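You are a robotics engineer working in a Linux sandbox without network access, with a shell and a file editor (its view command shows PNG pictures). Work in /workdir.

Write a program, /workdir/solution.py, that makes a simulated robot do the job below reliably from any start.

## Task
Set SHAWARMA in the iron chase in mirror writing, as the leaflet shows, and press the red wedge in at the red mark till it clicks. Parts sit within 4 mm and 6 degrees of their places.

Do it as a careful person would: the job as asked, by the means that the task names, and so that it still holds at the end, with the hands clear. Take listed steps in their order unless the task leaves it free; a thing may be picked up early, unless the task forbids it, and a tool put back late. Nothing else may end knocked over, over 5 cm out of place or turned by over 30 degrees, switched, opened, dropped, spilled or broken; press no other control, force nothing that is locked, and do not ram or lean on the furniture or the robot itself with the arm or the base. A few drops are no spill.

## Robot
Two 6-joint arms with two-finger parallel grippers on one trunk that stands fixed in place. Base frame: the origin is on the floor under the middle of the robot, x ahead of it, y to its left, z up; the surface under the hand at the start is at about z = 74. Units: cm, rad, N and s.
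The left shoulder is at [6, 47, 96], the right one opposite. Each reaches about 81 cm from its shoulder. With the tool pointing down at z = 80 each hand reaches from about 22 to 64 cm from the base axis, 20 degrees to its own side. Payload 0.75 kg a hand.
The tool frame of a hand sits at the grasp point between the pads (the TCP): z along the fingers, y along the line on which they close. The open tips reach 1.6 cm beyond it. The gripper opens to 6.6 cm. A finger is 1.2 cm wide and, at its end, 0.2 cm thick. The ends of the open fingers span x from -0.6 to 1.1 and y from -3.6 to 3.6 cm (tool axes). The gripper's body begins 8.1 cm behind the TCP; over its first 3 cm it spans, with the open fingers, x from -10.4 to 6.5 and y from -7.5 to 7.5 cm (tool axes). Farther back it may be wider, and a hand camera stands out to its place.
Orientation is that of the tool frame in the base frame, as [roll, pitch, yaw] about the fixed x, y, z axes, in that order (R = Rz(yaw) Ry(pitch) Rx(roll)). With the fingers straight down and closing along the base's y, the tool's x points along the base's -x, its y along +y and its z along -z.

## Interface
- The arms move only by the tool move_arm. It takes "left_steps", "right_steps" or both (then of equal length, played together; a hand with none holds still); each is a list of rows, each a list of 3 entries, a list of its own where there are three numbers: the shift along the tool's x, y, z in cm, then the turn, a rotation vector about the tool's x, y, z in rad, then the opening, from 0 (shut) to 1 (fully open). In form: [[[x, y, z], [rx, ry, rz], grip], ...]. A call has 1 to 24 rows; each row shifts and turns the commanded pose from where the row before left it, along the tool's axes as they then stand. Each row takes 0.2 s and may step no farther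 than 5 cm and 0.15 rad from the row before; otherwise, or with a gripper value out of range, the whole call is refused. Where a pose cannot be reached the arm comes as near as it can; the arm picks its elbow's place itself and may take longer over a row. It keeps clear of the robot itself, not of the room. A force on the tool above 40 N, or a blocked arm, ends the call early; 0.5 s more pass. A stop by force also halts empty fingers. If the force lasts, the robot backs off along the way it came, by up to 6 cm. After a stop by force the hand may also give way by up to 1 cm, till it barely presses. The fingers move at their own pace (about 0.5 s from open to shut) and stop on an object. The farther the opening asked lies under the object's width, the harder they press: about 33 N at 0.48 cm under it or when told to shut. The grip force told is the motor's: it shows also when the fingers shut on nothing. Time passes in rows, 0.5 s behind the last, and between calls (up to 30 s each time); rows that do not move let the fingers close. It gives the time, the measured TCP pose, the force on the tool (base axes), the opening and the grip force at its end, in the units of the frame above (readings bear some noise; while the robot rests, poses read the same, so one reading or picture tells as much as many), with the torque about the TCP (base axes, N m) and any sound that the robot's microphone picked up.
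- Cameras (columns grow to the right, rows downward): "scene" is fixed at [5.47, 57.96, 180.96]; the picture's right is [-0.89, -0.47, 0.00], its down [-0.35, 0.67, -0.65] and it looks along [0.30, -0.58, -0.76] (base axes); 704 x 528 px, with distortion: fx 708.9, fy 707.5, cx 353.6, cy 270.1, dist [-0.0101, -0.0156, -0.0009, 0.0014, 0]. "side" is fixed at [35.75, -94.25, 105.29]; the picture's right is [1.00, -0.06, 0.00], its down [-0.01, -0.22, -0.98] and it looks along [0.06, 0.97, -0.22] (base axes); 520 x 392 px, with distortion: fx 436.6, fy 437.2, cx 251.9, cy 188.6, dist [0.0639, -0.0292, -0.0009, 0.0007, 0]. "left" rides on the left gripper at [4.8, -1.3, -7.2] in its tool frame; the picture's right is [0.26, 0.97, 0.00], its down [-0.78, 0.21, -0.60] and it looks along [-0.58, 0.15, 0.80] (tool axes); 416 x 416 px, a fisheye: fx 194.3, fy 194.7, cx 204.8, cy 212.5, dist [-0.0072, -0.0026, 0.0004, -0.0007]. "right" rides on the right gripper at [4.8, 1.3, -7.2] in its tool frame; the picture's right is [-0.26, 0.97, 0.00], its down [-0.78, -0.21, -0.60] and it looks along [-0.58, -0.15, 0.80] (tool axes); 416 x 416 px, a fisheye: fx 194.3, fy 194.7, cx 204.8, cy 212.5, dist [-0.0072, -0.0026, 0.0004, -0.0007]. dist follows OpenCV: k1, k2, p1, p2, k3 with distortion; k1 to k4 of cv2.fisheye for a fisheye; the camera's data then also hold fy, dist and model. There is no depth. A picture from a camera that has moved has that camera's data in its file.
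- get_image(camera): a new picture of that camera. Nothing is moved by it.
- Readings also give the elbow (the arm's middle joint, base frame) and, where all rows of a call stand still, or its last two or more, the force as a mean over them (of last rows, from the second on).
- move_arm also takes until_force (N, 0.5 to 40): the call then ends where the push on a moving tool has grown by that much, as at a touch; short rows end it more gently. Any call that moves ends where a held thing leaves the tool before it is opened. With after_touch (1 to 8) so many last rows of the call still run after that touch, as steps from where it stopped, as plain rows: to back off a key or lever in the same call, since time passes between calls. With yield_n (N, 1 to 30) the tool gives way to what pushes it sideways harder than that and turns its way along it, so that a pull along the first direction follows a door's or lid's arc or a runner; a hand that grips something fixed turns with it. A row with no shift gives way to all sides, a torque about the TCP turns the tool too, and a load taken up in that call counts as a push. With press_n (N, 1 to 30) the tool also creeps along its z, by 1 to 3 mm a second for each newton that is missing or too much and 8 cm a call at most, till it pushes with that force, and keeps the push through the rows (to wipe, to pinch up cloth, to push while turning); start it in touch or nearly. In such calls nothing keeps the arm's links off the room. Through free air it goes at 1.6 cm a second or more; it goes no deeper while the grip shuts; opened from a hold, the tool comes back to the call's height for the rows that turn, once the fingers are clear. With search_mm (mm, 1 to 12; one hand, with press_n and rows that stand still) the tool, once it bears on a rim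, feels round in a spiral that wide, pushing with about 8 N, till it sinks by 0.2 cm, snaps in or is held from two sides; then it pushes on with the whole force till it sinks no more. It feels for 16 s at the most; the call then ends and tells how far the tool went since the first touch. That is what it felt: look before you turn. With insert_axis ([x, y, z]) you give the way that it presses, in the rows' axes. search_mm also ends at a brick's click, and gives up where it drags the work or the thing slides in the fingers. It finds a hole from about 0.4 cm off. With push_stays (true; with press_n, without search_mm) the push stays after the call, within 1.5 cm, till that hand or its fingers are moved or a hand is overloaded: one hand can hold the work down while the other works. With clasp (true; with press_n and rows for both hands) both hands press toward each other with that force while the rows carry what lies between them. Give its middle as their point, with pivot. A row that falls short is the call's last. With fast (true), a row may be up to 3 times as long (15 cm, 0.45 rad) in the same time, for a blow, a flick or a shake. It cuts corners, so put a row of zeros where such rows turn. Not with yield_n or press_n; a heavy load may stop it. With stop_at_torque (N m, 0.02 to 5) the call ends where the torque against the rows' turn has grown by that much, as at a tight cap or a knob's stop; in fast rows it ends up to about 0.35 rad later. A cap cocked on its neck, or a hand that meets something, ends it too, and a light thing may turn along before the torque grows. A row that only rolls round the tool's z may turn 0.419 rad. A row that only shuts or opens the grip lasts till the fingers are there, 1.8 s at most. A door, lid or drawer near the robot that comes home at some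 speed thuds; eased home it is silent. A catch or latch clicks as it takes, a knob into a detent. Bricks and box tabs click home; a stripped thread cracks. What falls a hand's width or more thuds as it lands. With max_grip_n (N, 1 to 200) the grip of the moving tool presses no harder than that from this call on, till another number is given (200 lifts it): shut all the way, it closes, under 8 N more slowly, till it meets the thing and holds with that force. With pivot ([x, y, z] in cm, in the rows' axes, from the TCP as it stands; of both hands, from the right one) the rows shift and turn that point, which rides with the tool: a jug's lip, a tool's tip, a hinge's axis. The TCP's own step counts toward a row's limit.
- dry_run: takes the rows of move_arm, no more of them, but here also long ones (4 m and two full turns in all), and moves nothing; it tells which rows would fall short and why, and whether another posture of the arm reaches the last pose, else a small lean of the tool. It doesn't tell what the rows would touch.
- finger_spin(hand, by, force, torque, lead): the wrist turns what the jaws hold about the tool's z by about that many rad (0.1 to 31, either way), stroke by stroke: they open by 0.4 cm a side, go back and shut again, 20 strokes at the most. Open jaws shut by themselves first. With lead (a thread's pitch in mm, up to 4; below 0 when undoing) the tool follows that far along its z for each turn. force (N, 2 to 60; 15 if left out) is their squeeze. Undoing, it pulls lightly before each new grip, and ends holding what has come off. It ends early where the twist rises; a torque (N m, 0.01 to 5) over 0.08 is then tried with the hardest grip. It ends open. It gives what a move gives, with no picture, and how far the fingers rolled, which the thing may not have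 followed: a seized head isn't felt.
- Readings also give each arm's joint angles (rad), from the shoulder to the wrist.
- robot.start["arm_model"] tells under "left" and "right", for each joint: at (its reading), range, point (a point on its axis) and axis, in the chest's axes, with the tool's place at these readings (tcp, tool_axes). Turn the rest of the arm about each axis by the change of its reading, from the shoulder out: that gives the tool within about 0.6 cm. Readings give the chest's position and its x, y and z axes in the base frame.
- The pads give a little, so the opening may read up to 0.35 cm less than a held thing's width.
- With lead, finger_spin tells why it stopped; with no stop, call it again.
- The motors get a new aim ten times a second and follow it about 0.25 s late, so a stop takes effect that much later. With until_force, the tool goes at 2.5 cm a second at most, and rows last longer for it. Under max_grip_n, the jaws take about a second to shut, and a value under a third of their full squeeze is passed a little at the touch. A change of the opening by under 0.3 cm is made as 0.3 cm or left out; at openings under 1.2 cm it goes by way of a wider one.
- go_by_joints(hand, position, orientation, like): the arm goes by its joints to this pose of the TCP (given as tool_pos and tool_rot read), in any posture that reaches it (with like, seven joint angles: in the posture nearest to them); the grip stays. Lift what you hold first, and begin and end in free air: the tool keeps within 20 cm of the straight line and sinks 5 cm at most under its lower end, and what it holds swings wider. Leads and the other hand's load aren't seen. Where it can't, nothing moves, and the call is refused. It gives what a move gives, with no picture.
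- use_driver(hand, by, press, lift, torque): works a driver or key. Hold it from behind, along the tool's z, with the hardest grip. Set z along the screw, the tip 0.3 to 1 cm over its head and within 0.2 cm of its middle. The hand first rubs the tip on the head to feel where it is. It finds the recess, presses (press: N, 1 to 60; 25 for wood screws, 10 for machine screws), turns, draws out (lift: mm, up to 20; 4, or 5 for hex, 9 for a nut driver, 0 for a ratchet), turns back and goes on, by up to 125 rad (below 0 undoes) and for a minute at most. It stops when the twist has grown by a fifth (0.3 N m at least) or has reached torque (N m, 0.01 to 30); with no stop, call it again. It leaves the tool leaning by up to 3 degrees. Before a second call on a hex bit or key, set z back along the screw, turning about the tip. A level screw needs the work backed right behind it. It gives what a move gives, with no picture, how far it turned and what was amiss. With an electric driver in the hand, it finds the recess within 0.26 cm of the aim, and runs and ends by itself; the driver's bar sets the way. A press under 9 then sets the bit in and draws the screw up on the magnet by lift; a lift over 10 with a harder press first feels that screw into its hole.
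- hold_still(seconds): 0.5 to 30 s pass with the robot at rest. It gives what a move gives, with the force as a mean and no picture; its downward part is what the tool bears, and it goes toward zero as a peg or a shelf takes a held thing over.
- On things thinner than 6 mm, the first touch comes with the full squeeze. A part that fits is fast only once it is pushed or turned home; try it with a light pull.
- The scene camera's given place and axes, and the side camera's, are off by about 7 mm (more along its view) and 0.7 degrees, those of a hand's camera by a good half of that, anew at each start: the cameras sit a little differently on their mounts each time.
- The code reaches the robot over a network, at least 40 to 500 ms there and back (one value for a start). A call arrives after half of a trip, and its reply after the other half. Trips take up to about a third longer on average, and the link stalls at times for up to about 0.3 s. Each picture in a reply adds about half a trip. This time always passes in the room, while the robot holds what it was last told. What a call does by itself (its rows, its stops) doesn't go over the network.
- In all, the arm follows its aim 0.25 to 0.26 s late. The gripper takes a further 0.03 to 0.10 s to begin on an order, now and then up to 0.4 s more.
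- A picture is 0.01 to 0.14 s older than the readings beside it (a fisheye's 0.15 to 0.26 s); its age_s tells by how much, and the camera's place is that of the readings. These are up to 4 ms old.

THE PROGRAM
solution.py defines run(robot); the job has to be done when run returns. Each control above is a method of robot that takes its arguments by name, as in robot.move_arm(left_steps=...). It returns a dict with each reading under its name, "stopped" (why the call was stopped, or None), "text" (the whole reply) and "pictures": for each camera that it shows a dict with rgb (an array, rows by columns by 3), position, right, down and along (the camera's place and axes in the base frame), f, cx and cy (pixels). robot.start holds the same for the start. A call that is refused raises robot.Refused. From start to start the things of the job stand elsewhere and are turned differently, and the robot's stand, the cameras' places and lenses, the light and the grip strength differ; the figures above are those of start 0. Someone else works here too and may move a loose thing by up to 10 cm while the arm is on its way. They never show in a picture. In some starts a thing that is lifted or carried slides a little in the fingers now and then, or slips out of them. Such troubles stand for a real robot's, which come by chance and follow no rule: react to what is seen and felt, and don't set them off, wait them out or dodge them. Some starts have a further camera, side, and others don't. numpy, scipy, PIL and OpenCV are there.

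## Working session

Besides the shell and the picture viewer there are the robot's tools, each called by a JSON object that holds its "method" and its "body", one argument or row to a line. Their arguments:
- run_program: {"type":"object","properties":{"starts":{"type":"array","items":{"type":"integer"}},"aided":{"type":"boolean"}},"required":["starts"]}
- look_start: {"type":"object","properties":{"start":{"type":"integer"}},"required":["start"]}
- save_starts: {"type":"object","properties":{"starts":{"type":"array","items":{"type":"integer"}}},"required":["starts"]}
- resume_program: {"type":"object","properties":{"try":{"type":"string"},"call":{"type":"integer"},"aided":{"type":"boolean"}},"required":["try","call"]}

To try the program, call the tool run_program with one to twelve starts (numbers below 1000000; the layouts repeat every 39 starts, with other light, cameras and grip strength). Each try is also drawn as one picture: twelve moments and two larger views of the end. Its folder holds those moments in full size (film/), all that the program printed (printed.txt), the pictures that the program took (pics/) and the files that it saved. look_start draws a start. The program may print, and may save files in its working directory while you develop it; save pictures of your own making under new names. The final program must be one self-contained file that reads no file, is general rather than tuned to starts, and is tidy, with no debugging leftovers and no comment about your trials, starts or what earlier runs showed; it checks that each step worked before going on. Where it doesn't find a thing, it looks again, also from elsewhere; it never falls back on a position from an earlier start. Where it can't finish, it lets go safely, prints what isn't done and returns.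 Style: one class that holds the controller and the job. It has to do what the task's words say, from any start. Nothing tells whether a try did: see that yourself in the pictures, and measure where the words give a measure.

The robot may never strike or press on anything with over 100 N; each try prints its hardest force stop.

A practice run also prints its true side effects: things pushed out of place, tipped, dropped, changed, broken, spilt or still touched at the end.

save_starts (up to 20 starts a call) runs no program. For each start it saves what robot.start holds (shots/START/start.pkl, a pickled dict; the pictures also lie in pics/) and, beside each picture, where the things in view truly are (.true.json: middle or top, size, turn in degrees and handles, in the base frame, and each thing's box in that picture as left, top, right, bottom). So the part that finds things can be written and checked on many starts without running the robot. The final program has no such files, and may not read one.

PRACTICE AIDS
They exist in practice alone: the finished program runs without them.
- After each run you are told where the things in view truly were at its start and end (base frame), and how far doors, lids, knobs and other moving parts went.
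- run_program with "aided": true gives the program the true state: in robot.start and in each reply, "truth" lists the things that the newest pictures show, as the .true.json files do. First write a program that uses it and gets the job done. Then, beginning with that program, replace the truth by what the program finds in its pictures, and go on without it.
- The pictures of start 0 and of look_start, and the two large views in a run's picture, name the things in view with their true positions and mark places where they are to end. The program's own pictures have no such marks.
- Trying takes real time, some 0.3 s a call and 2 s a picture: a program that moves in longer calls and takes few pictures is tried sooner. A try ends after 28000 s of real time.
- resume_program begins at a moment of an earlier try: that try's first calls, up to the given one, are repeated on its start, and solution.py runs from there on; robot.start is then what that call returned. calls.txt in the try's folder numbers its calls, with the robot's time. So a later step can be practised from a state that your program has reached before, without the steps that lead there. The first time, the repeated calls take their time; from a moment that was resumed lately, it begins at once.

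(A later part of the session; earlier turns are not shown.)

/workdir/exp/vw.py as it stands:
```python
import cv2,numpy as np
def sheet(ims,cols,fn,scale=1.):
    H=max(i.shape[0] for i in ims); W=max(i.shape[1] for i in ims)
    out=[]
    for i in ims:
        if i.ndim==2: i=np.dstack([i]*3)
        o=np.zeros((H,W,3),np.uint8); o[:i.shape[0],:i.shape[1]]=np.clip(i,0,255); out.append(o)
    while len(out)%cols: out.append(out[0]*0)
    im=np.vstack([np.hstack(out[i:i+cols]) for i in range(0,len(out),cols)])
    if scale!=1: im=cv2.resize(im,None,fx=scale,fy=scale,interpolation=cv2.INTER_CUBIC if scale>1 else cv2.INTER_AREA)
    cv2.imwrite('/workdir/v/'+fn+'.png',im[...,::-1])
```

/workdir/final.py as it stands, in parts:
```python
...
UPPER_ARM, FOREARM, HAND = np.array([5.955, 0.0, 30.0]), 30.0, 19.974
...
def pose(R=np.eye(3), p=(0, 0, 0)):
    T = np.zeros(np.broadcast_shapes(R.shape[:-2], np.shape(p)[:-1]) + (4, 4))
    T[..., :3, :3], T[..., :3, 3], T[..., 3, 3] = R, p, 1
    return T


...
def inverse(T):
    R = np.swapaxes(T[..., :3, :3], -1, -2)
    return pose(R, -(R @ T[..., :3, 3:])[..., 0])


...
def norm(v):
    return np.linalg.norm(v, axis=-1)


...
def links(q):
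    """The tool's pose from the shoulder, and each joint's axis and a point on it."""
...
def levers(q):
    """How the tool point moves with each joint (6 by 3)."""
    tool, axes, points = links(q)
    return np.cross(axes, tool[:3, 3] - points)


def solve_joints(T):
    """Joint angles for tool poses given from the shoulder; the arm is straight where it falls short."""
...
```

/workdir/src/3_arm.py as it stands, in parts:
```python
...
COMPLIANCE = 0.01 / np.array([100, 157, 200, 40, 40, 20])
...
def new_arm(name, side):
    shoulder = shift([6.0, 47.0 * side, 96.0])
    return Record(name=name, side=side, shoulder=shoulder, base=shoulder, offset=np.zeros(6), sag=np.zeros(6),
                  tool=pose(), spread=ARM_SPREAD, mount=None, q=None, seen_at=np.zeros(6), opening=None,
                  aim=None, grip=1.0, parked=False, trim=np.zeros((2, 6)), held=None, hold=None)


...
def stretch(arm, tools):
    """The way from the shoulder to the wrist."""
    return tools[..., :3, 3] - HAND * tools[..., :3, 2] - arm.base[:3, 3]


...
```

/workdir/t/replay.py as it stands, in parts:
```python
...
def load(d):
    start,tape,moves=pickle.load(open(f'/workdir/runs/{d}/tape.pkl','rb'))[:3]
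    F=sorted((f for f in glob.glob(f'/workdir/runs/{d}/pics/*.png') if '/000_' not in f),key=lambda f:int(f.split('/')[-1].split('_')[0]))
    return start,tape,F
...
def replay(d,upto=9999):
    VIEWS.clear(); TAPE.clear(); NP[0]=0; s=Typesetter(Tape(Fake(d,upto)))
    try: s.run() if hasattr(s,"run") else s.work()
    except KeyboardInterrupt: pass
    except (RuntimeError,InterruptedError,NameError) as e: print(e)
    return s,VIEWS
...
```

View /workdir/v/s.png

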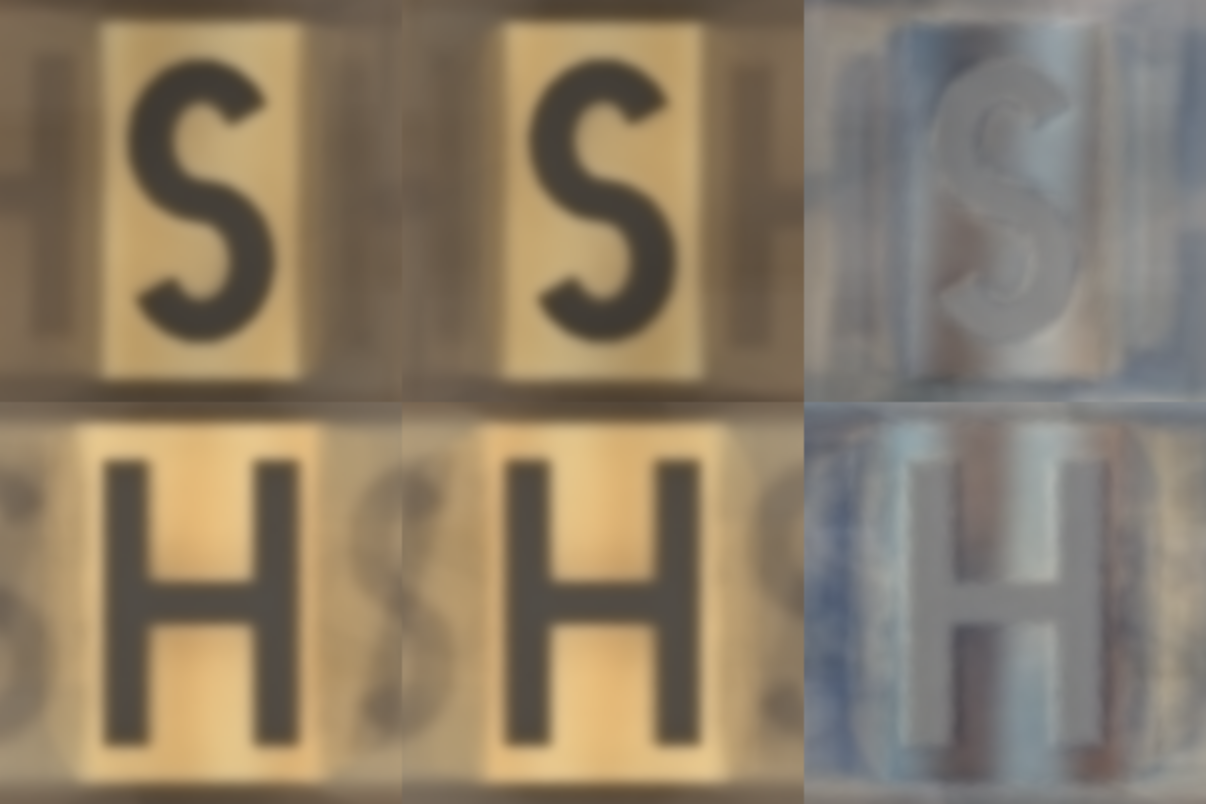

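{"method": "run_program", "body": {
  "starts": [19,20,23,24,25,30,33],
  "aided": true
}}

```text
start 19: the program ran to its end; ended at 623 s after 249 calls; force stops 0; side effects: none; picture: runs/021_start19/film.png
truly, at the start (base frame, cm): letter s block middle [31.5, 33.5, 76.3], turned 69.0 degrees; letter h block middle [55.7, -2.9, 76.3], turned 50.0 degrees; letter a block middle [53.2, 2.9, 76.3], turned -150.0 degrees; letter w block middle [26.8, 21.9, 76.3], turned 159.0 degrees; letter a block middle [41.5, 27.6, 76.3], turned 12.0 degrees; letter r block middle [38.4, -23.6, 76.3], turned 148.0 degrees; letter m block middle [41.4, -13.2, 76.3], turned -123.0 degrees; letter a block middle [41.3, 40.0, 75.1], turned -7.0 degrees; red wedge middle [56.3, -13.4, 77.1], turned -159.0 degrees; letter n block middle [48.0, 33.0, 76.3], turned -97.0 degrees; letter e block middle [30.5, 7.0, 76.3], turned -85.0 degrees; iron chase middle [43.5, 7.0, 76.3], turned -90.0 degrees; type kit board middle [40.5, 7.0, 74.6], turned -90.0 degrees; type leaflet middle [74.2, 6.8, 87.3], turned -90.0 degrees; blue tape gun middle [39.9, 67.9, 76.9], turned 10.0 degrees
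truly, at the end (base frame, cm): letter s block middle [43.5, -3.4, 77.5], turned -90.0 degrees; letter h block middle [43.5, -1.2, 77.5], turned 90.0 degrees; letter a block middle [43.5, 1.3, 77.5], turned -90.0 degrees; letter w block middle [43.6, 4.3, 77.5], turned -90.0 degrees; letter a block middle [43.6, 7.3, 77.5], turned -90.0 degrees; letter r block middle [43.5, 9.7, 77.5], turned -90.0 degrees; letter m block middle [43.6, 12.3, 77.5], turned -90.0 degrees; letter a block middle [43.6, 15.2, 77.5], turned -90.0 degrees; red wedge middle [43.5, 17.5, 78.3], turned -90.0 degrees; letter n block middle [48.0, 33.0, 76.3], turned -97.0 degrees
While setting the A: the A is not where it was
SHAWARMA is set and the wedge has clicked home.

start 20: the program ran to its end; ended at 326 s after 170 calls; force stops 1, the hardest at 40 N; side effects: ty sort4 is still touched; picture: runs/021_start20/film.png
truly, at the start (base frame, cm): letter s block middle [49.4, 20.6, 76.3], turned -123.0 degrees; letter h block middle [37.0, -26.1, 76.3], turned -31.0 degrees; letter a block middle [49.3, -27.9, 76.3], turned -46.0 degrees; letter w block middle [34.0, 15.5, 76.3], turned -156.0 degrees; letter a block middle [51.8, -4.9, 76.3], turned -77.0 degrees; letter r block middle [30.7, -8.7, 76.3], turned -4.0 degrees; letter m block middle [24.2, -33.8, 76.3], turned -30.0 degrees; letter a block middle [33.4, 26.5, 76.3], turned -67.0 degrees; red wedge middle [48.3, -36.5, 75.9], turned 14.0 degrees; iron chase middle [38.5, -3.0, 76.3], turned -90.0 degrees; type kit board middle [35.5, -3.0, 74.6], turned -90.0 degrees; letter e block middle [25.5, -3.0, 76.3], turned -85.0 degrees; letter n block middle [43.0, 23.0, 76.3], turned -97.0 degrees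; type leaflet middle [70.2, -5.4, 87.3], turned -94.0 degrees
truly, at the end (base frame, cm): letter s block middle [38.6, -13.2, 77.5], turned -90.0 degrees; letter h block middle [38.5, -10.9, 77.5], turned 90.0 degrees; letter a block middle [49.3, -27.9, 76.3], turned -46.0 degrees; letter w block middle [34.0, 15.5, 76.3], turned -155.0 degrees; letter a block middle [37.4, -10.1, 79.8], turned -1.0 degrees; letter r block middle [30.7, -8.7, 76.3], turned -4.0 degrees; letter m block middle [24.2, -33.8, 76.3], turned -30.0 degrees; letter a block middle [33.4, 26.5, 76.3], turned -67.0 degrees; red wedge middle [48.3, -36.5, 75.9], turned 14.0 degrees; iron chase middle [38.5, -3.1, 76.3], turned -90.0 degrees; type kit board middle [35.5, -3.0, 74.6], turned -90.0 degrees; letter e block middle [25.5, -3.0, 76.3], turned -85.0 degrees; type leaflet middle [70.2, -5.4, 87.3], turned -94.0 degrees; letter n block middle [43.0, 23.0, 76.3], turned -97.0 degrees
truly, parts that move: order carton right wall turns from 90 (shut) to 0 (open) degrees: 2 at the start, 2 to 2 on the way, 2 at the end; order carton right bottom flap turns from 90 (shut) to 0 (open) degrees: -0 at the start, -0 to -0 on the way, -0 at the end; order carton right top flap turns from 90 (shut) to 0 (open) degrees: -0 at the start, -0 to -0 on the way, -0 at the end
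While setting the A: stopped in row 8 (left hand): the force on the tool passed its limit at 40 N (the readings are from after the stop); the commanded pose is now the measured one
While setting the A: the left arm is too short
While setting the A: the left arm is too short
While setting the A: the left arm is too short
While setting the A: the left arm is too short
While setting the A: the left arm is too short
While setting the A: the left arm is too short
While setting the A: the left arm is too short
While setting the A: the left arm is too short
While setting the A: the left arm is too short
While setting the A: the left arm is too short
While setting the A: the left arm is too short
While setting the A: the left arm is too short
While setting the A: the left arm is too short
While setting the A: the left arm is too short
While setting the A: the left arm is too short
While setting the A: the left arm falls short
While setting the A: the left arm falls short
While setting the A: the left arm falls short
While setting the A: the left arm falls short
While setting the A: the left arm falls short
While setting the A: the left arm falls short
While setting the A: the left arm falls short
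While setting the A: the left arm falls short
Stopped, as the A could not be set. Not done: A, W, A, R, M, A, wedge, the press on the wedge.
While withdrawing: the left arm falls short
While withdrawing: the left arm falls short
While withdrawing: the left arm falls short

start 23: the program ran to its end; ended at 521 s after 233 calls; force stops 0; side effects: none; picture: runs/021_start23/film.png
truly, at the start (base frame, cm): letter s block middle [35.4, 11.7, 76.3], turned 150.0 degrees; letter h block middle [45.2, -19.7, 76.3], turned -29.0 degrees; letter a block middle [56.1, -33.6, 76.3], turned -106.0 degrees; letter w block middle [56.2, 13.7, 76.3], turned 20.0 degrees; letter a block middle [54.1, -4.9, 76.3], turned 147.0 degrees; letter r block middle [25.1, -6.4, 76.3], turned 96.0 degrees; letter m block middle [35.1, -19.2, 76.3], turned 54.0 degrees; letter a block middle [28.0, 10.3, 76.3], turned -25.0 degrees; red wedge middle [45.2, -36.0, 75.9], turned -74.0 degrees; letter e block middle [30.5, -3.0, 76.3], turned -85.0 degrees; iron chase middle [43.5, -3.0, 76.3], turned -90.0 degrees; type kit board middle [40.5, -3.0, 74.6], turned -90.0 degrees; letter n block middle [48.0, 23.0, 76.3], turned -97.0 degrees; type leaflet middle [73.8, 2.9, 87.3], turned -86.0 degrees
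truly, at the end (base frame, cm): letter s block middle [43.5, -13.4, 77.5], turned 90.0 degrees; letter h block middle [43.5, -11.2, 77.5], turned 90.0 degrees; letter a block middle [43.5, 5.2, 77.5], turned -89.0 degrees; letter w block middle [43.5, -5.7, 77.5], turned -90.0 degrees; letter a block middle [43.5, -8.7, 77.5], turned -90.0 degrees; letter r block middle [43.5, -0.3, 77.5], turned -90.0 degrees; letter m block middle [43.5, 2.3, 77.5], turned -90.0 degrees; letter a block middle [43.5, -2.7, 77.5], turned -90.0 degrees; red wedge middle [43.5, 7.5, 78.3], turned -90.0 degrees; blue tape gun middle [39.9, 57.9, 76.9], turned 10.0 degrees; address label middle [58.0, 71.5, 81.5], turned -90.0 degrees; letter n block middle [48.0, 23.0, 76.3], turned -97.0 degrees; label feeder middle [60.6, 71.5, 77.7], turned -90.0 degrees; order carton right bottom flap middle [29.5, 86.0, 74.4], turned to -0.0 degrees (shut 90.0, open 0.0); order carton right wall middle [38.0, 86.0, 74.4], turned to 2.0 degrees (shut 90.0, open 0.0)
truly, parts that move: order carton right bottom flap turns from 90 (shut) to 0 (open) degrees: -0 at the start, -0 to -0 on the way, -0 at the end; order carton right wall turns from 90 (shut) to 0 (open) degrees: 2 at the start, 2 to 2 on the way, 2 at the end
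SHAWARMA is set and the wedge has clicked home.

start 24: the program ran to its end; ended at 560 s after 233 calls; force stops 0; side effects: none; picture: runs/021_start24/film.png
truly, at the start (base frame, cm): letter s block middle [30.5, 28.5, 76.3], turned 152.0 degrees; letter h block middle [61.3, 11.3, 76.3], turned 134.0 degrees; letter a block middle [37.9, -10.8, 76.3], turned 179.0 degrees; letter w block middle [40.9, 18.8, 76.3], turned -120.0 degrees; letter a block middle [34.2, 20.8, 76.3], turned -164.0 degrees; letter r block middle [33.1, 4.1, 76.3], turned -83.0 degrees; letter m block middle [52.4, -8.0, 76.3], turned 110.0 degrees; letter a block middle [57.7, 25.5, 76.3], turned 58.0 degrees; red wedge middle [57.8, -18.6, 77.1], turned 124.0 degrees; letter e block middle [35.5, 12.0, 76.3], turned -85.0 degrees; type kit board middle [45.5, 12.0, 74.6], turned -90.0 degrees; iron chase middle [48.5, 12.0, 76.3], turned -90.0 degrees; letter n block middle [53.0, 38.0, 76.3], turned -97.0 degrees
truly, at the end (base frame, cm): letter s block middle [48.6, 1.6, 77.5], turned -90.0 degrees; letter h block middle [48.5, 3.8, 77.5], turned 90.0 degrees; letter a block middle [48.5, 6.3, 77.5], turned -90.0 degrees; letter w block middle [48.6, 9.3, 77.5], turned -90.0 degrees; letter a block middle [48.6, 12.3, 77.5], turned -90.0 degrees; letter r block middle [48.6, 14.7, 77.5], turned -90.0 degrees; letter m block middle [48.6, 17.3, 77.5], turned -90.0 degrees; letter a block middle [48.6, 20.1, 77.5], turned -90.0 degrees; red wedge middle [48.6, 22.5, 78.3], turned 90.0 degrees; letter n block middle [53.0, 38.0, 76.3], turned -97.0 degrees; blue tape gun middle [44.9, 72.9, 76.9], turned 10.0 degrees; letter e block middle [35.5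, 12.0, 76.3], turned -85.0 degrees
SHAWARMA is set and the wedge has clicked home.

start 25: the program ran to its end; ended at 609 s after 262 calls; force stops 0; side effects: none; picture: runs/021_start25/film.png
truly, at the start (base frame, cm): letter s block middle [51.6, 22.5, 76.3], turned -29.0 degrees; letter h block middle [47.9, 14.3, 76.3], turned -123.0 degrees; letter a block middle [48.1, -17.9, 76.3], turned 97.0 degrees; letter w block middle [31.5, 9.2, 76.3], turned -89.0 degrees; letter a block middle [31.4, 19.2, 76.3], turned -51.0 degrees; letter r block middle [49.4, -25.9, 76.3], turned -169.0 degrees; letter m block middle [32.2, -19.0, 76.3], turned -140.0 degrees; letter a block middle [26.9, 35.1, 75.1], turned 55.0 degrees; red wedge middle [49.8, -4.3, 77.1], turned -127.0 degrees; iron chase middle [38.5, 2.0, 76.3], turned -90.0 degrees; letter e block middle [25.5, 2.0, 76.3], turned -85.0 degrees; type kit board middle [35.5, 2.0, 74.6], turned -90.0 degrees; letter n block middle [43.0, 28.0, 76.3], turned -97.0 degrees; type leaflet middle [67.2, 9.1, 87.3], turned -83.0 degrees
truly, at the end (base frame, cm): letter s block middle [38.5, -8.4, 77.5], turned 90.0 degrees; letter h block middle [38.5, -6.2, 77.5], turned -90.0 degrees; letter a block middle [38.5, -3.7, 77.5], turned -90.0 degrees; letter w block middle [38.5, -0.7, 77.5], turned -90.0 degrees; letter a block middle [38.5, 2.3, 77.5], turned -90.0 degrees; letter r block middle [38.5, 4.7, 77.5], turned -90.0 degrees; letter m block middle [38.5, 7.3, 77.5], turned -90.0 degrees; letter a block middle [38.5, 10.1, 77.5], turned -90.0 degrees; red wedge middle [38.5, 12.5, 78.3], turned 90.0 degrees; blue tape gun middle [34.9, 62.9, 76.9], turned 10.0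 degrees; letter n block middle [43.0, 28.0, 76.3], turned -97.0 degrees; address label middle [53.0, 76.5, 81.5], turned -90.0 degrees; label feeder middle [55.6, 76.5, 77.7], turned -90.0 degrees
While setting the H: the H is not where it was
SHAWARMA is set and the wedge has clicked home.

start 30: the program ran to its end; ended at 695 s after 271 calls; force stops 0; side effects: none; picture: runs/021_start30/film.png
truly, at the start (base frame, cm): letter s block middle [32.0, 34.1, 76.3], turned -21.0 degrees; letter h block middle [34.3, 26.3, 76.3], turned 33.0 degrees; letter a block middle [30.3, -17.2, 76.3], turned 19.0 degrees; letter w block middle [27.4, 6.8, 76.3], turned -143.0 degrees; letter a block middle [26.2, 30.9, 76.3], turned -35.0 degrees; letter r block middle [56.1, 0.3, 76.3], turned 51.0 degrees; letter m block middle [46.4, -8.5, 76.3], turned -20.0 degrees; letter a block middle [53.2, 17.8, 76.3], turned -72.0 degrees; red wedge middle [55.3, -13.9, 77.1], turned -46.0 degrees; letter e block middle [30.5, 12.0, 76.3], turned -85.0 degrees; iron chase middle [43.5, 12.0, 76.3], turned -90.0 degrees; type kit board middle [40.5, 12.0, 74.6], turned -90.0 degrees; letter n block middle [48.0, 38.0, 76.3], turned -97.0 degrees
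truly, at the end (base frame, cm): letter s block middle [43.6, 1.6, 77.5], turned 90.0 degrees; letter h block middle [43.6, 3.8, 77.5], turned 90.0 degrees; letter a block middle [43.5, 20.1, 77.5], turned -90.0 degrees; letter w block middle [43.6, 9.3, 77.5], turned -90.0 degrees; letter a block middle [43.6, 12.3, 77.5], turned -90.0 degrees; letter r block middle [43.5, 14.7, 77.5], turned -90.0 degrees; letter m block middle [43.5, 17.3, 77.5], turned -90.0 degrees; letter a block middle [43.5, 6.3, 77.5], turned -90.0 degrees; red wedge middle [43.5, 22.5, 78.3], turned -90.0 degrees; letter n block middle [48.0, 38.0, 76.3], turned -97.0 degrees; blue tape gun middle [39.9, 72.9, 76.9], turned 10.0 degrees; letter e block middle [30.5, 12.0, 76.3], turned -85.0 degrees
SHAWARMA is set and the wedge has clicked home.

start 33: the program ran to its end; ended at 421 s after 200 calls; force stops 0; side effects: none; picture: runs/021_start33/film.png
truly, at the start (base frame, cm): letter s block middle [22.9, 35.9, 76.3], turned -133.0 degrees; letter h block middle [26.8, -2.5, 76.3], turned 85.0 degrees; letter a block middle [31.2, 3.2, 76.3], turned 74.0 degrees; letter w block middle [53.8, 24.3, 75.9], turned 124.0 degrees; letter a block middle [48.6, 3.7, 76.3], turned -168.0 degrees; letter r block middle [31.1, -9.8, 76.3], turned -37.0 degrees; letter m block middle [51.7, 12.2, 76.3], turned -27.0 degrees; letter a block middle [31.0, 13.8, 76.3], turned -153.0 degrees; red wedge middle [49.4, -16.1, 77.1], turned 150.0 degrees; iron chase middle [38.5, 12.0, 76.3], turned -90.0 degrees; type kit board middle [35.5, 12.0, 74.6], turned -90.0 degrees; letter e block middle [25.5, 12.0, 76.3], turned -85.0 degrees; letter n block middle [43.0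, 38.0, 76.3], turned -97.0 degrees
truly, at the end (base frame, cm): letter s block middle [38.6, 1.6, 77.5], turned -90.0 degrees; letter h block middle [38.6, 3.8, 77.5], turned 90.0 degrees; letter a block middle [38.6, 6.3, 77.5], turned -90.0 degrees; letter w block middle [38.5, 9.3, 77.5], turned -90.0 degrees; letter a block middle [38.5, 20.1, 77.5], turned -90.0 degrees; letter r block middle [38.6, 14.7, 77.5], turned -90.0 degrees; letter m block middle [38.5, 17.3, 77.5], turned -90.0 degrees; letter a block middle [38.6, 12.3, 77.5], turned -90.0 degrees; red wedge middle [38.5, 22.5, 78.3], turned 90.0 degrees; letter n block middle [43.0, 38.0, 76.3], turned -97.0 degrees; blue tape gun middle [34.9, 72.9, 76.9], turned 10.0 degrees; letter e block middle [25.5, 12.0, 76.3], turned -85.0 degrees; iron chase middle [38.5, 11.9, 76.3], turned -90.0 degrees
SHAWARMA is set and the wedge has clicked home.
```

```bash
cd /workdir && sed -n 1,75p runs/021_start20/log.txt | cut -c1-330; cat t/tp.py
```

```text
[5|0]   reg left 211 [1.14 0.3  0.06]
[7|1]   reg left 187 [ 0.23  0.34 -0.03]
[11|3]   reg left 94 [ 0.11  0.01 -0.07]
[17|5]   reg right 235 [-0.08  0.31  0.2 ]
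[19|6]   reg right 193 [0.19 0.06 0.06]
[23|8]   reg right 93 [ 0.07  0.02 -0.1 ]
[25|9]  notice gone ['H@[ -0.5  -24.96   1.8 ] yaw58 t99 s0.81/0.74 NF'] new ['wedge@[  9.83 -33.61  -0.12] yaw-167 t0 s1.07/0.95', 'A@[ 10.85 -25.07   1.08] yaw-47 t0 s0.93/0.95', 'H@[ -1.47 -23.18   1.08] yaw149 t0 s0.94/0.86']
[25|9] SURVEY leaflet [22.33 -1.  ] -0.07 kit [array([38.18, -3.35, 75.34]), array([38.49, -2.81, 75.21])] 
     W@[-4.48 18.58  1.08] yaw-155 t0 s0.94/0.96 
     A@[13.42 -2.04  1.08] yaw-77 t0 s0.94/0.78 
     S@[10.99 23.6   1.08] yaw-123 t0 s0.93/0.93 
     N@[ 4.55 26.05  1.08] yaw83 t0 s0.94/0.95 
     A@[-5.07 29.54  1.08] yaw-67 t0 s0.94/0.97 
     R@[-7.74 -5.69  1.08] yaw-3 t0 s0.94/0.93 
     E@[-13.01   0.03   1.08] yaw-85 t0 s0.94/0.84 
     wedge@[  9.9  -33.79   0.36] yaw-168 t25 s1.05/0.94 NF 
     A@[ 10.91 -24.93   1.08] yaw-46 t0 s0.95/0.99 
     H@[ -1.43 -23.11   1.08] yaw148 t0 s0.96/0.83 
     M@[-14.28 -30.87   1.08] yaw-30 t0 s0.91/0.99
[25|9] PLAN S S@[10.99 23.6   1.08] yaw-123 t0 s0.93/0.93 left span 3.6 back 0.15 roll 0.0 tilt 40 reach 53.3   0.2s
[33|11]  pick None S@[10.92 23.68  1.16] yaw-123 t0 s0.93/0.91 moved [-0.07  0.07  0.08] miss [-0.01 -0.03  0.07] 3.49
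[36|12]   hold True [-0.04  0.   -0.04 -0.   -0.02 -0.  ] 0.96 at [ 0.05 -9.63  5.71] [-0.4  1.3 -1. ]
[42|13]   letgo at [  0.04 -10.39   2.51] [-13.6  21.1   2.3] -> S@[ -0.01 -10.28   2.34] yaw-90 t0 s0.96/1.00 seat [ -0.01 -10.36   2.27] chase [0.   0.01]
[42|13] PLAN H H@[ -1.43 -23.11   1.08] yaw148 t0 s0.96/0.83 right span 3.6 back 0.15 roll 0.0 tilt 0 reach 37.4   0.1s
[47|14]   reg right 119 [-0.24  0.09  0.02]
[51|15]  pick None H@[ -1.54 -23.13   1.09] yaw149 t0 s0.97/0.84 moved [-0.1  -0.02  0.01] miss [0.07 0.03 0.08] 3.49
[55|16]   hold True [ 0.03 -0.    0.1  -0.   -0.01  0.  ] -0.24 at [-0.04 -7.26  5.87] [-6.2 -5.2 -1.2]
[62|17]   letgo at [ 0.01 -8.14  2.43] [2.7 5.4 1.9] -> H@[-0.03 -8.13  2.33] yaw-90 t0 s0.99/0.99 seat [-0.01 -8.18  2.28] chase [-0.   -0.01]
[62|17] PLAN A A@[13.42 -2.04  1.08] yaw-77 t0 s0.94/0.78 left span 3.6 back 0.15 roll 0.0 tilt 50 reach 55.8   0.1s
[71|19]  pick None A@[13.37 -1.84  1.17] yaw-77 t0 s0.96/0.86 moved [-0.05  0.2   0.1 ] miss [ 0.02 -0.04 -0.07] 3.49
[73|20]   hold True [-0.2  -0.    0.12  0.    0.09 -0.  ] 0.26 at [-0.02 -4.61  5.79] [ 0.7 -0.1 -1.7]
[75|20] TEXT ['stopped in row 8 (left hand): the force on the tool passed its limit at 40 N (the readings are from after the stop); the commanded pose is now the measured one']
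[75|20]  FAIL insert stopped in row 8 (left hand): the force on the tool passed its limit at 40 N (the readings are from after the stop); the commanded pose is now the measured one A@[-0.03 -4.84  4.4 ] yaw-90 t1 s0.26/0.23 NF [(3.49, array([-1.2,  3.5,  3.3]))]
[81|21]   hold True [0.26 0.   0.01 0.   0.03 0.  ] 0.21 at [-0.89 -7.18  4.55] [  3.  -16.5  -0.4]
[85|22]   hold True [ 0.06 -0.   -0.    0.   -0.    0.  ] 0.17 at [-0.94 -7.2   4.62] [-3.2 15.2  2.1]
[89|23]   hold True [-0.01 -0.    0.    0.   -0.    0.  ] 0.15 at [-0.94 -7.36  4.73] [-4.1 20.   1.9]
[93|24]   reg left 0 [0. 0. 0.]
[93|24]   hold True [ 0.11 -0.    0.01  0.   -0.    0.  ] 0.23 at [-0.89 -7.3   4.52] [-3.2 16.6  2.9]
[97|25]   reg left 0 [0. 0. 0.]
[97|25]   hold True [ 0.04 -0.   -0.    0.   -0.    0.  ] 0.14 at [-0.91 -7.31  4.68] [-4.1 18.8  3.5]
[101|26]   reg left 0 [0. 0. 0.]
[101|26]   hold True [-0.07  0.    0.01  0.   -0.    0.  ] 0.11 at [-1.   -7.19  4.52] [-3.3 15.4  1.2]
[105|27]   reg left 0 [0. 0. 0.]
[105|27]   hold True [ 0.02 -0.    0.01  0.    0.    0.  ] 0.20 at [-0.91 -7.18  4.5 ] [-0.1 -7.9  1.1]
[109|28]   reg left 0 [0. 0. 0.]
[109|28]   hold True [-0.04 -0.    0.01  0.    0.    0.  ] 0.07 at [-1.   -7.47  4.61] [-5.6 19.8  4. ]
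[113|29]   reg left 0 [0. 0. 0.]
[113|29]   hold True [-0.03  0.    0.01  0.   -0.    0.  ] 0.16 at [-1.01 -7.11  4.51] [-2.6 11.5  3.4]
[117|30]   reg left 0 [0. 0. 0.]
[117|30]   hold True [-0.07  0.    0.04  0.   -0.    0.  ] 0.16 at [-0.86 -7.22  4.57] [-3.  15.8  5.8]
[121|31]   reg left 0 [0. 0. 0.]
[121|31]   hold True [-0.   -0.    0.01  0.   -0.    0.  ] 0.18 at [-0.95 -7.24  4.56] [-4.6 19.   3.8]
[125|32]   reg left 0 [0. 0. 0.]
[125|32]   hold True [-0.  0.  0.  0. -0.  0.] 0.14 at [-0.99 -7.33  4.54] [-3.6 20.3  5.5]
[129|33]   reg left 0 [0. 0. 0.]
[129|33]   hold True [-0.03  0.    0.03  0.   -0.   -0.  ] 0.18 at [-0.96 -7.31  4.58] [-4.4 18.4  6.2]
[133|34]   reg left 0 [0. 0. 0.]
[133|34]   hold True [ 0.03 -0.    0.01 -0.   -0.    0.  ] 0.04 at [-0.95 -7.22  4.57] [-4.7 17.6  5.3]
[137|35]   reg left 0 [0. 0. 0.]
[137|35]   hold True [-0.01  0.    0.   -0.    0.    0.  ] 0.09 at [-0.97 -7.1   4.57] [-3.8 20.5  6. ]
[140|35] TEXT ['left hand out of reach, approached as far as the arm can: row 7 (row 7: joint 2 at its end (1 is at the shoulder); short by 0.6 cm and 0.0 rad)']
[143|35] TEXT ['left hand out of reach, approached as far as the arm can: row 8 (row 8: joint 2 at its end (1 is at the shoulder); short by 0.7 cm and 0.0 rad)']
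[146|35] TEXT ['left hand out of reach, approached as far as the arm can: row 8 (row 8: joint 2 at its end (1 is at the shoulder); short by 0.5 cm and 0.0 rad)']
[149|35] TEXT ['left hand out of reach, approached as far as the arm can: row 8 (row 8: joint 2 at its end (1 is at the shoulder); short by 0.6 cm and 0.0 rad)']
[152|35] TEXT ['left hand out of reach, approached as far as the arm can: row 9 (row 9: joint 2 at its end (1 is at the shoulder); short by 0.5 cm and 0.0 rad)']
[155|35] TEXT ['left hand out of reach, approached as far as the arm can: row 9 (row 9: joint 2 at its end (1 is at the shoulder); short by 0.5 cm and 0.0 rad)']
[158|35] TEXT ['left hand out of reach, approached as far as the arm can: row 8 (row 8: joint 2 at its end (1 is at the shoulder); short by 0.8 cm and 0.0 rad)']
[161|35] TEXT ['left hand out of reach, approached as far as the arm can: row 9 (row 9: joint 2 at its end (1 is at the shoulder); short by 0.5 cm and 0.0 rad)']
[164|35] TEXT ['left hand out of reach, approached as far as the arm can: row 8 (row 8: joint 2 at its end (1 is at the shoulder); short by 0.5 cm and 0.0 rad)']
[167|35] TEXT ['left hand out of reach, approached as far as the arm can: row 9 (row 9: joint 2 at its end (1 is at the shoulder); short by 0.5 cm and 0.0 rad)']
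[170|35] TEXT ['left hand out of reach, approached as far as the arm can: row 9 (row 9: joint 2 at its end (1 is at the shoulder); short by 0.5 cm and 0.0 rad)']
[170|35] END cpu 20 real 264
import pickle,sys,numpy as np
start,tape,moves=pickle.load(open(f'runs/{sys.argv[1]}/tape.pkl','rb'))[:3]
h=sys.argv[4]
for i in range(int(sys.argv[2]),int(sys.argv[3])+1):
    n,x=tape[i-1]
    if isinstance(x,str): print(i,n,x); continue
    T=[(t['name'][7:8] if 'letter' in t['name'] else t['name'][:6],t['centre'],t['yaw'],t['tilt']) for t in x.get('truth') or [] if any(k in t['name'] for k in sys.argv[5].split(','))]
    print(i,n[:5],x.get('time'),x.get(h+'_tool_pos'),x.get(h+'_ft_force'),x.get(h+'_opening'),T)
```

View /workdir/runs/021_start20/film.png

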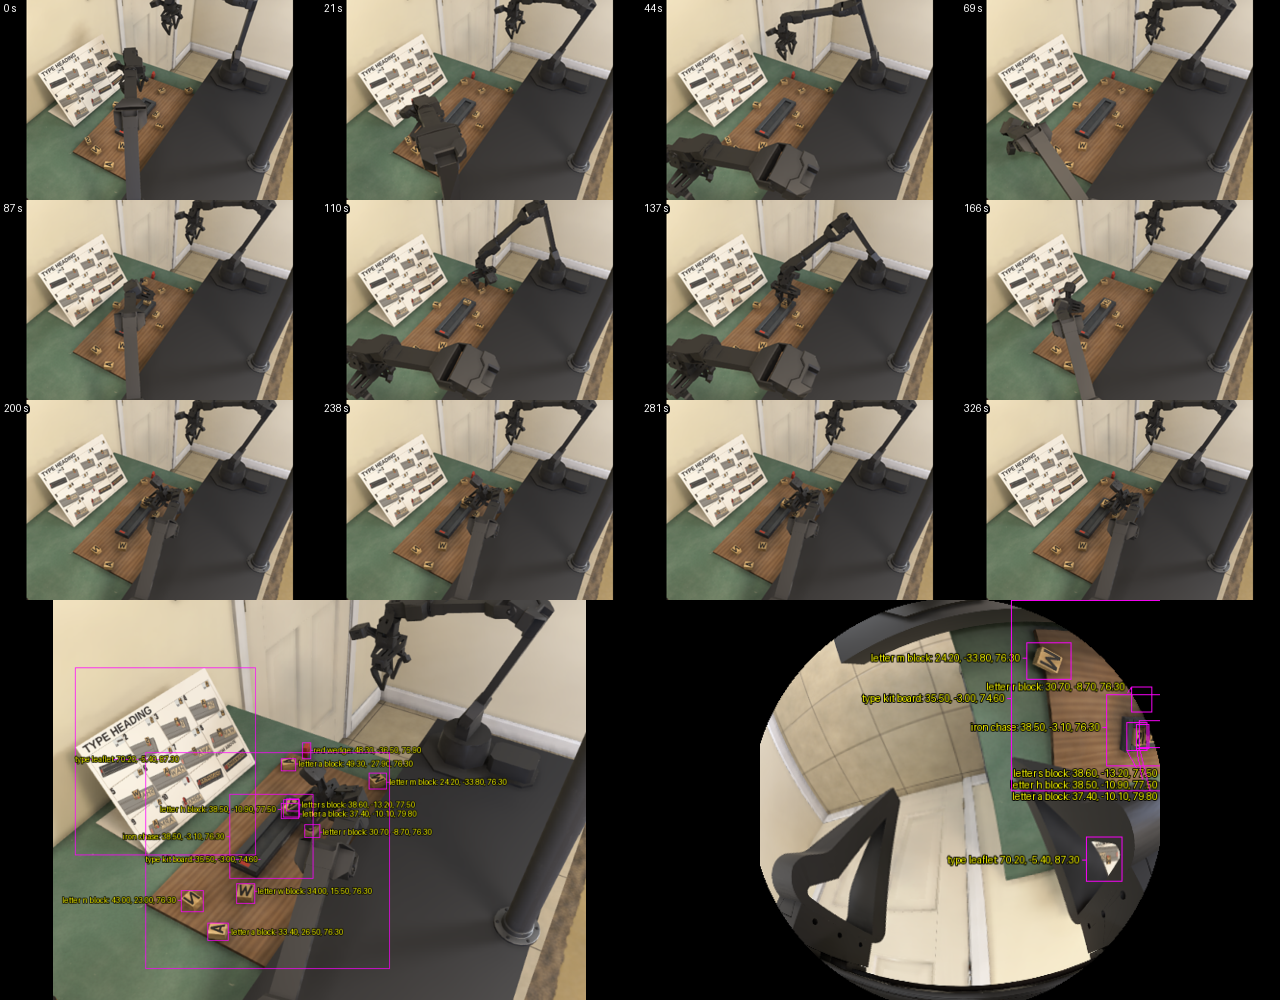

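```bash
cd /workdir && python t/tp.py 021_start20 71 80 left "letter a,letter h,chase" | cut -c1-330; cat > t/f1.py <<'E'
exec(open('t/replay.py').read())
R=[]
for d in sorted(glob.glob('runs/01[89]_*')+glob.glob('runs/02*')):
    if not os.path.exists(d+'/tape.pkl'): continue
    start,tape,moves=pickle.load(open(d+'/tape.pkl','rb'))[:3]
    for i,(n,x) in enumerate(tape):
        if n=='move_arm' and not isinstance(x,str) and x['stopped']:
            a=new_arm('left',1) if 'left' in x['stopped'] else new_arm('right',-1)
            T=pose(Rotation.from_euler('xyz',x[a.name+'_tool_rot']).as_matrix(),x[a.name+'_tool_pos']); print(d,i+1,'reach',norm(stretch(a,T)),solve_joints(inverse(a.shoulder)@T),x['stopped'][:30])
    for m in moves:
        T=links(m['q'])[0]; R.append((norm(T[:3,3]-HAND*T[:3,2]),norm(m['f']),m['free'],m['held'],m['q'][1]))
R=np.array(R,float)
for lo,hi in zip([30,45,50,53,55,56,57,57.5,58,58.5,59,59.5],[45,50,53,55,56,57,57.5,58,58.5,59,59.5,61]):
    s=(R[:,0]>=lo)&(R[:,0]<hi); print(lo,hi,*[(int(k.sum()),np.percentile(R[k,1],[50,90,100]).round()) if k.any() else None for k in (s&(R[:,2]>0),s&(R[:,2]==0))],'q1 max %.2f'%R[s,4].max() if s.any() else '')
E
python t/f1.py
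```

```text
71 move_ 165.6 [50.95, -4.22, 77.13] [3.3, -2.0, 0.0] 3.49 [('h', [38.5, -11.1, 77.5], 90.0, 0), ('a', [49.3, -27.9, 76.3], -46.0, 0), ('a', [51.8, -5.0, 76.5], -77.0, 0), ('a', [33.4, 26.5, 76.3], -67.0, 0), ('iron c', [38.5, -3.0, 76.3], -90.0, 0)]
72 move_ 169.6 [37.84, -6.93, 81.7] [0.7, -0.1, -1.7] 3.49 [('h', [38.5, -11.1, 77.5], 90.0, 0), ('a', [49.3, -27.9, 76.3], -46.0, 0), ('a', [38.5, -7.9, 81.1], -90.0, 0), ('a', [33.4, 26.5, 76.3], -67.0, 0), ('iron c', [38.5, -3.0, 76.3], -90.0, 0)]
73 get_i None None None None [('h', [38.5, -11.1, 77.5], 90.0, 0), ('a', [49.3, -27.9, 76.3], -46.0, 0), ('a', [38.5, -7.9, 81.1], -90.0, 0), ('a', [33.4, 26.5, 76.3], -67.0, 0), ('iron c', [38.5, -3.0, 76.3], -90.0, 0)]
74 move_ 173.2 [37.64, -7.07, 78.48] [2.3, -3.1, -3.3] 3.49 [('h', [38.5, -11.1, 77.5], 90.0, 0), ('a', [49.3, -27.9, 76.3], -46.0, 0), ('a', [38.5, -8.1, 78.1], -91.0, 5), ('a', [33.4, 26.5, 76.3], -67.0, 0), ('iron c', [38.5, -3.0, 76.3], -90.0, 0)]
75 move_ 175.3 [37.72, -7.68, 78.46] [-1.2, 3.5, 3.3] 3.49 [('h', [38.5, -11.2, 77.6], 90.0, 0), ('a', [49.3, -27.9, 76.3], -46.0, 0), ('a', [38.5, -8.7, 78.1], -91.0, 3), ('a', [33.4, 26.5, 76.3], -67.0, 0), ('iron c', [38.5, -3.0, 76.3], -90.0, 0)]
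76 move_ 177.5 [38.12, -8.04, 84.68] [1.5, -1.5, -2.3] 3.49 [('h', [38.5, -10.9, 77.5], 90.0, 0), ('a', [49.3, -27.9, 76.3], -46.0, 0), ('a', [38.9, -9.0, 84.3], -90.0, 5), ('a', [33.4, 26.5, 76.3], -67.0, 0), ('iron c', [38.5, -3.0, 76.3], -90.0, 0)]
77 go_by 178.4 [38.01, -7.97, 84.53] [-4.8, 3.3, 4.0] 3.49 [('h', [38.5, -10.9, 77.5], 90.0, 0), ('a', [49.3, -27.9, 76.3], -46.0, 0), ('a', [38.8, -9.0, 84.1], -91.0, 5), ('a', [33.4, 26.5, 76.3], -67.0, 0), ('iron c', [38.5, -3.0, 76.3], -90.0, 0)]
78 move_ 184.0 [37.05, -9.15, 84.17] [-13.6, 21.1, 0.4] 3.49 [('h', [38.5, -10.9, 77.5], 90.0, 0), ('a', [49.3, -27.9, 76.3], -46.0, 0), ('a', [37.0, -9.3, 83.0], -80.0, 35), ('a', [33.4, 26.5, 76.3], -67.0, 0), ('iron c', [38.5, -3.0, 76.3], -90.0, 0)]
79 move_ 189.4 [35.77, -10.97, 83.88] [0.6, -1.8, 3.1] 3.49 [('h', [38.5, -10.9, 77.5], 90.0, 0), ('a', [49.3, -27.9, 76.3], -46.0, 0), ('a', [37.5, -10.0, 82.3], -2.0, 3), ('a', [33.4, 26.5, 76.3], -67.0, 0), ('iron c', [38.5, -3.0, 76.3], -90.0, 0)]
80 move_ 191.8 [35.72, -11.18, 81.37] [3.0, -16.5, -0.4] 3.49 [('h', [38.5, -10.9, 77.5], 90.0, 0), ('a', [49.3, -27.9, 76.3], -46.0, 0), ('a', [37.5, -10.2, 79.9], 0.0, 4), ('a', [33.4, 26.5, 76.3], -67.0, 0), ('iron c', [38.5, -3.0, 76.3], -90.0, 0)]
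runs/019_start31 38 reach 56.61417922677957 [-0.95  1.06  0.92 -0.7   0.68  1.07] stopped in row 8 (left hand): 
runs/021_start20 75 reach 50.64208122777017 [-0.88  0.91  1.36 -1.43  0.56  1.95] stopped in row 8 (left hand): 
30 45 (662, array([ 3.,  6., 11.])) (171, array([ 3.,  8., 16.])) q1 max 0.71
45 50 (306, array([ 4.,  9., 13.])) (204, array([ 6., 11., 18.])) q1 max 0.82
50 53 (381, array([ 5., 11., 17.])) (284, array([ 5., 12., 21.])) q1 max 0.95
53 55 (470, array([ 6., 12., 15.])) (263, array([ 6., 14., 23.])) q1 max 0.98
55 56 (205, array([ 7., 13., 18.])) (95, array([ 9., 16., 28.])) q1 max 1.07
56 57 (74, array([ 8., 16., 18.])) (44, array([ 9., 19., 28.])) q1 max 1.11
57 57.5 (10, array([10., 18., 19.])) (7, array([ 5., 13., 19.])) q1 max 1.06
57.5 58 (7, array([14., 17., 19.])) (5, array([11., 19., 23.])) q1 max 1.09
58 58.5 (3, array([ 9., 17., 19.])) (5, array([ 7., 15., 18.])) q1 max 1.18
58.5 59 (15, array([19., 21., 22.])) (22, array([11., 17., 23.])) q1 max 1.22
59 59.5 (2, array([23., 24., 25.])) None q1 max 1.22
59.5 61 None (2, array([14., 23., 26.])) q1 max 1.23
```

```bash
cd /workdir && cat > t/f2.py <<'E'
exec(open('t/replay.py').read())
R=[]
def K(q):
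    L=levers(q); return norm(np.linalg.inv(L.T@(COMPLIANCE[:,None]*L))@Y)
for d in sorted(glob.glob('runs/01[89]_*')+glob.glob('runs/02*')):
    if not os.path.exists(d+'/tape.pkl'): continue
    start,tape,moves=pickle.load(open(d+'/tape.pkl','rb'))[:3]
    for m in moves:
        a,b,c=[links(q)[0][:3,3] for q in (m['q0'],m['path'][-1],m['q'])]
        if m['held'] and not m['free'] and -1.6<(b-a)[1]<-.7 and abs((b-a)[2])<.9:
            R.append((K(m['q']),norm(m['f']),(c-b)[1],(c-b)[2],m['h']=='left'))
R=np.array(R,float); print(K(np.array([-0.95,1.06,0.92,-0.7,0.68,1.07])),K(np.array([-0.88,0.91,1.36,-1.43,0.56,1.95])))
e=np.percentile(R[:,0],[0,20,40,60,80,90,95,100])
for left in (0,1):
  for lo,hi in zip(e,e[1:]):
    s=(R[:,0]>=lo)&(R[:,0]<=hi)&(R[:,4]==left)
    if s.any(): print(left,'K %.0f-%.0f'%(lo,hi),s.sum(),'force',np.percentile(R[s,1],[50,90,100]).round(),'short of target',np.percentile(R[s,2],[10,50,90]),'z',np.percentile(R[s,3],[10,50,90]))
E
python t/f2.py; python t/tp.py 019_start31 36 40 left "letter s,chase" | cut -c1-330; grep -h "letgo.*seat" runs/02[01]*/log.txt | python -c "
import sys,re,numpy as np
R=[]
for l in sys.stdin:
    v=[np.array(x.split(),float) for x in re.findall(r'\[([-\d. e]+)\]',l)]
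    if abs(v[0][0])<.6 and 'wedge' not in l: R.append((v[0][1]-v[3][1],v[2][1]-v[3][1],v[0][2]-v[3][2]))
print(len(R),np.percentile(R,[0,5,25,50,75,95,100],axis=0).round(2).T)"
```

```text
19.71831756614186 26.804854658566654
0 K 5-6 5 force [ 3.  8. 11.] short of target [0.36 0.39 0.46] z [0.3  0.37 0.49]
0 K 6-7 24 force [ 8. 14. 16.] short of target [0.31 0.4  0.64] z [0.31 0.39 0.46]
0 K 7-9 19 force [ 5. 12. 14.] short of target [0.27 0.35 0.46] z [0.3  0.36 0.45]
0 K 9-11 20 force [ 6. 15. 22.] short of target [0.23 0.27 0.4 ] z [0.28 0.34 0.42]
0 K 11-13 11 force [ 5. 15. 16.] short of target [0.21 0.3  0.33] z [0.29 0.35 0.48]
0 K 13-15 9 force [ 8. 11. 12.] short of target [0.2  0.34 0.38] z [0.29 0.35 0.39]
0 K 15-23 5 force [6. 8. 9.] short of target [0.25 0.37 0.65] z [0.35 0.39 0.47]
1 K 5-6 42 force [10. 17. 23.] short of target [0.22 0.4  0.56] z [0.29 0.37 0.44]
1 K 6-7 23 force [ 8. 13. 17.] short of target [0.23 0.27 0.42] z [0.31 0.37 0.44]
1 K 7-9 27 force [10. 16. 25.] short of target [0.22 0.25 0.31] z [0.3  0.38 0.43]
1 K 9-11 27 force [14. 22. 28.] short of target [0.19 0.25 0.3 ] z [0.3  0.37 0.45]
1 K 11-13 12 force [12. 15. 16.] short of target [0.11 0.24 0.32] z [0.27 0.36 0.45]
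1 K 13-15 3 force [15. 16. 17.] short of target [0.23 0.25 0.28] z [0.33 0.4  0.41]
1 K 15-23 7 force [16. 26. 28.] short of target [0.14 0.26 0.31] z [0.3  0.33 0.39]
36 get_i None None None None [('s', [38.6, -12.6, 80.6], -89.0, 1), ('iron c', [38.5, -3.0, 76.3], -90.0, 0)]
37 move_ 79.9 [37.97, -11.71, 78.34] [2.0, -3.3, -0.6] 3.48 [('s', [38.5, -12.8, 77.8], -90.0, 1), ('iron c', [38.5, -3.0, 76.3], -90.0, 0)]
38 move_ 81.9 [38.07, -12.3, 78.26] [7.3, -7.6, 3.3] 3.48 [('s', [38.5, -13.4, 77.8], -90.0, 3), ('iron c', [38.5, -3.0, 76.3], -90.0, 0)]
39 move_ 84.1 [38.36, -12.65, 84.35] [-1.9, 0.7, -1.4] 3.48 [('s', [38.8, -13.7, 83.9], -90.0, 2), ('iron c', [38.5, -3.0, 76.3], -90.0, 0)]
40 go_by 84.9 [38.25, -12.56, 84.0] [-7.4, 8.9, 1.4] 3.48 [('s', [38.7, -13.7, 83.5], -90.0, 2), ('iron c', [38.5, -3.0, 76.3], -90.0, 0)]
108 [[-1.783e+01 -1.100e-01 -6.000e-02 -3.000e-02  2.000e-02  8.000e-02
   9.000e-02]
 [-1.782e+01 -5.000e-02 -1.000e-02  2.000e-02  5.000e-02  1.000e-01
   1.500e-01]
 [-1.210e+00 -3.000e-02  5.000e-02  9.000e-02  1.500e-01  2.800e-01
   3.500e-01]]
```

```bash
cd /workdir && python - <<'E'
import pickle,numpy as np
start,tape,moves=pickle.load(open('runs/021_start20/tape.pkl','rb'))[:3]
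for i in range(133,146):
    n,x=tape[i-1]; print(i,n,x.get('left_tool_pos'),x.get('left_joint angles'))
print([j['range'] for j in start['arm_model']['left']['joints']] if 'joints' in start['arm_model']['left'] else start['arm_model']['left'])
E
```

```text
133 get_image None None
134 move_arm [35.59, -11.07, 84.03] [1.354, 1.145, 0.0, 0.71, -1.079, 1.197, 1.665]
135 go_by_joints [35.65, -11.24, 84.39] [1.354, 1.147, 0.0, 0.698, -1.079, 1.201, 1.663]
136 move_arm [35.62, -11.13, 81.25] [1.354, 1.208, 0.0, 0.684, -1.096, 1.183, 1.702]
137 get_image None None
138 move_arm [35.57, -10.96, 83.93] [1.354, 1.145, 0.0, 0.716, -1.08, 1.201, 1.674]
139 go_by_joints [35.57, -10.99, 83.96] [1.354, 1.145, 0.0, 0.714, -1.08, 1.199, 1.674]
140 move_arm [35.55, -11.14, 81.21] [1.358, 1.21, 0.0, 0.686, -1.108, 1.185, 1.695]
141 move_arm [35.4, -10.61, 81.78] [1.353, 1.171, 0.0, 0.726, -1.072, 1.189, 1.665]
142 go_by_joints [35.62, -10.67, 82.5] [1.353, 1.173, 0.0, 0.71, -1.084, 1.203, 1.66]
143 move_arm [35.59, -11.12, 81.2] [1.356, 1.208, 0.0, 0.684, -1.098, 1.185, 1.686]
144 move_arm [35.32, -10.73, 82.54] [1.356, 1.161, 0.0, 0.724, -1.07, 1.194, 1.655]
145 go_by_joints [35.49, -10.93, 83.29] [1.356, 1.161, 0.0, 0.703, -1.077, 1.203, 1.646]
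{'at': [1.00531, 0.77807, 0.0, 0.68225, 0.00157, 1.69716, 1.00374], 'range': [[-3.05433, 3.05433], [-1.81514, 1.22173], [0.0, 0.0], [0.03491, 3.10669], [-3.05433, 3.05433], [-1.8326, 2.19911], [-3.05433, 3.05433]], 'point': [[6.0, 47.0, -4.8], [6.0, 47.0, 0.0], [6.0, 47.0, 0.0], [19.56, 25.64, 17.19], [30.21, 8.86, 19.39], [35.53, 0.46, 20.5], [35.43, 0.6, 10.02]], 'axis': [[0.0, 0.0, -1.0], [0.8443, 0.5358, 0.0], [0.0, 0.0, 0.0], [0.8443, 0.5358, 0.0], [-0.5326, 0.8392, -0.1103], [0.8444, 0.5357, -0.0016], [0.0099, -0.0125, 0.9999]], 'slides': [False, False, False, False, False, False, False], 'tcp': [35.34, 0.71, 0.52], 'tool_axes': [[-1.0, 0.0009, 0.0091], [0.001, 0.9999, 0.0125], [-0.0091, 0.0125, -0.9999]]}
```

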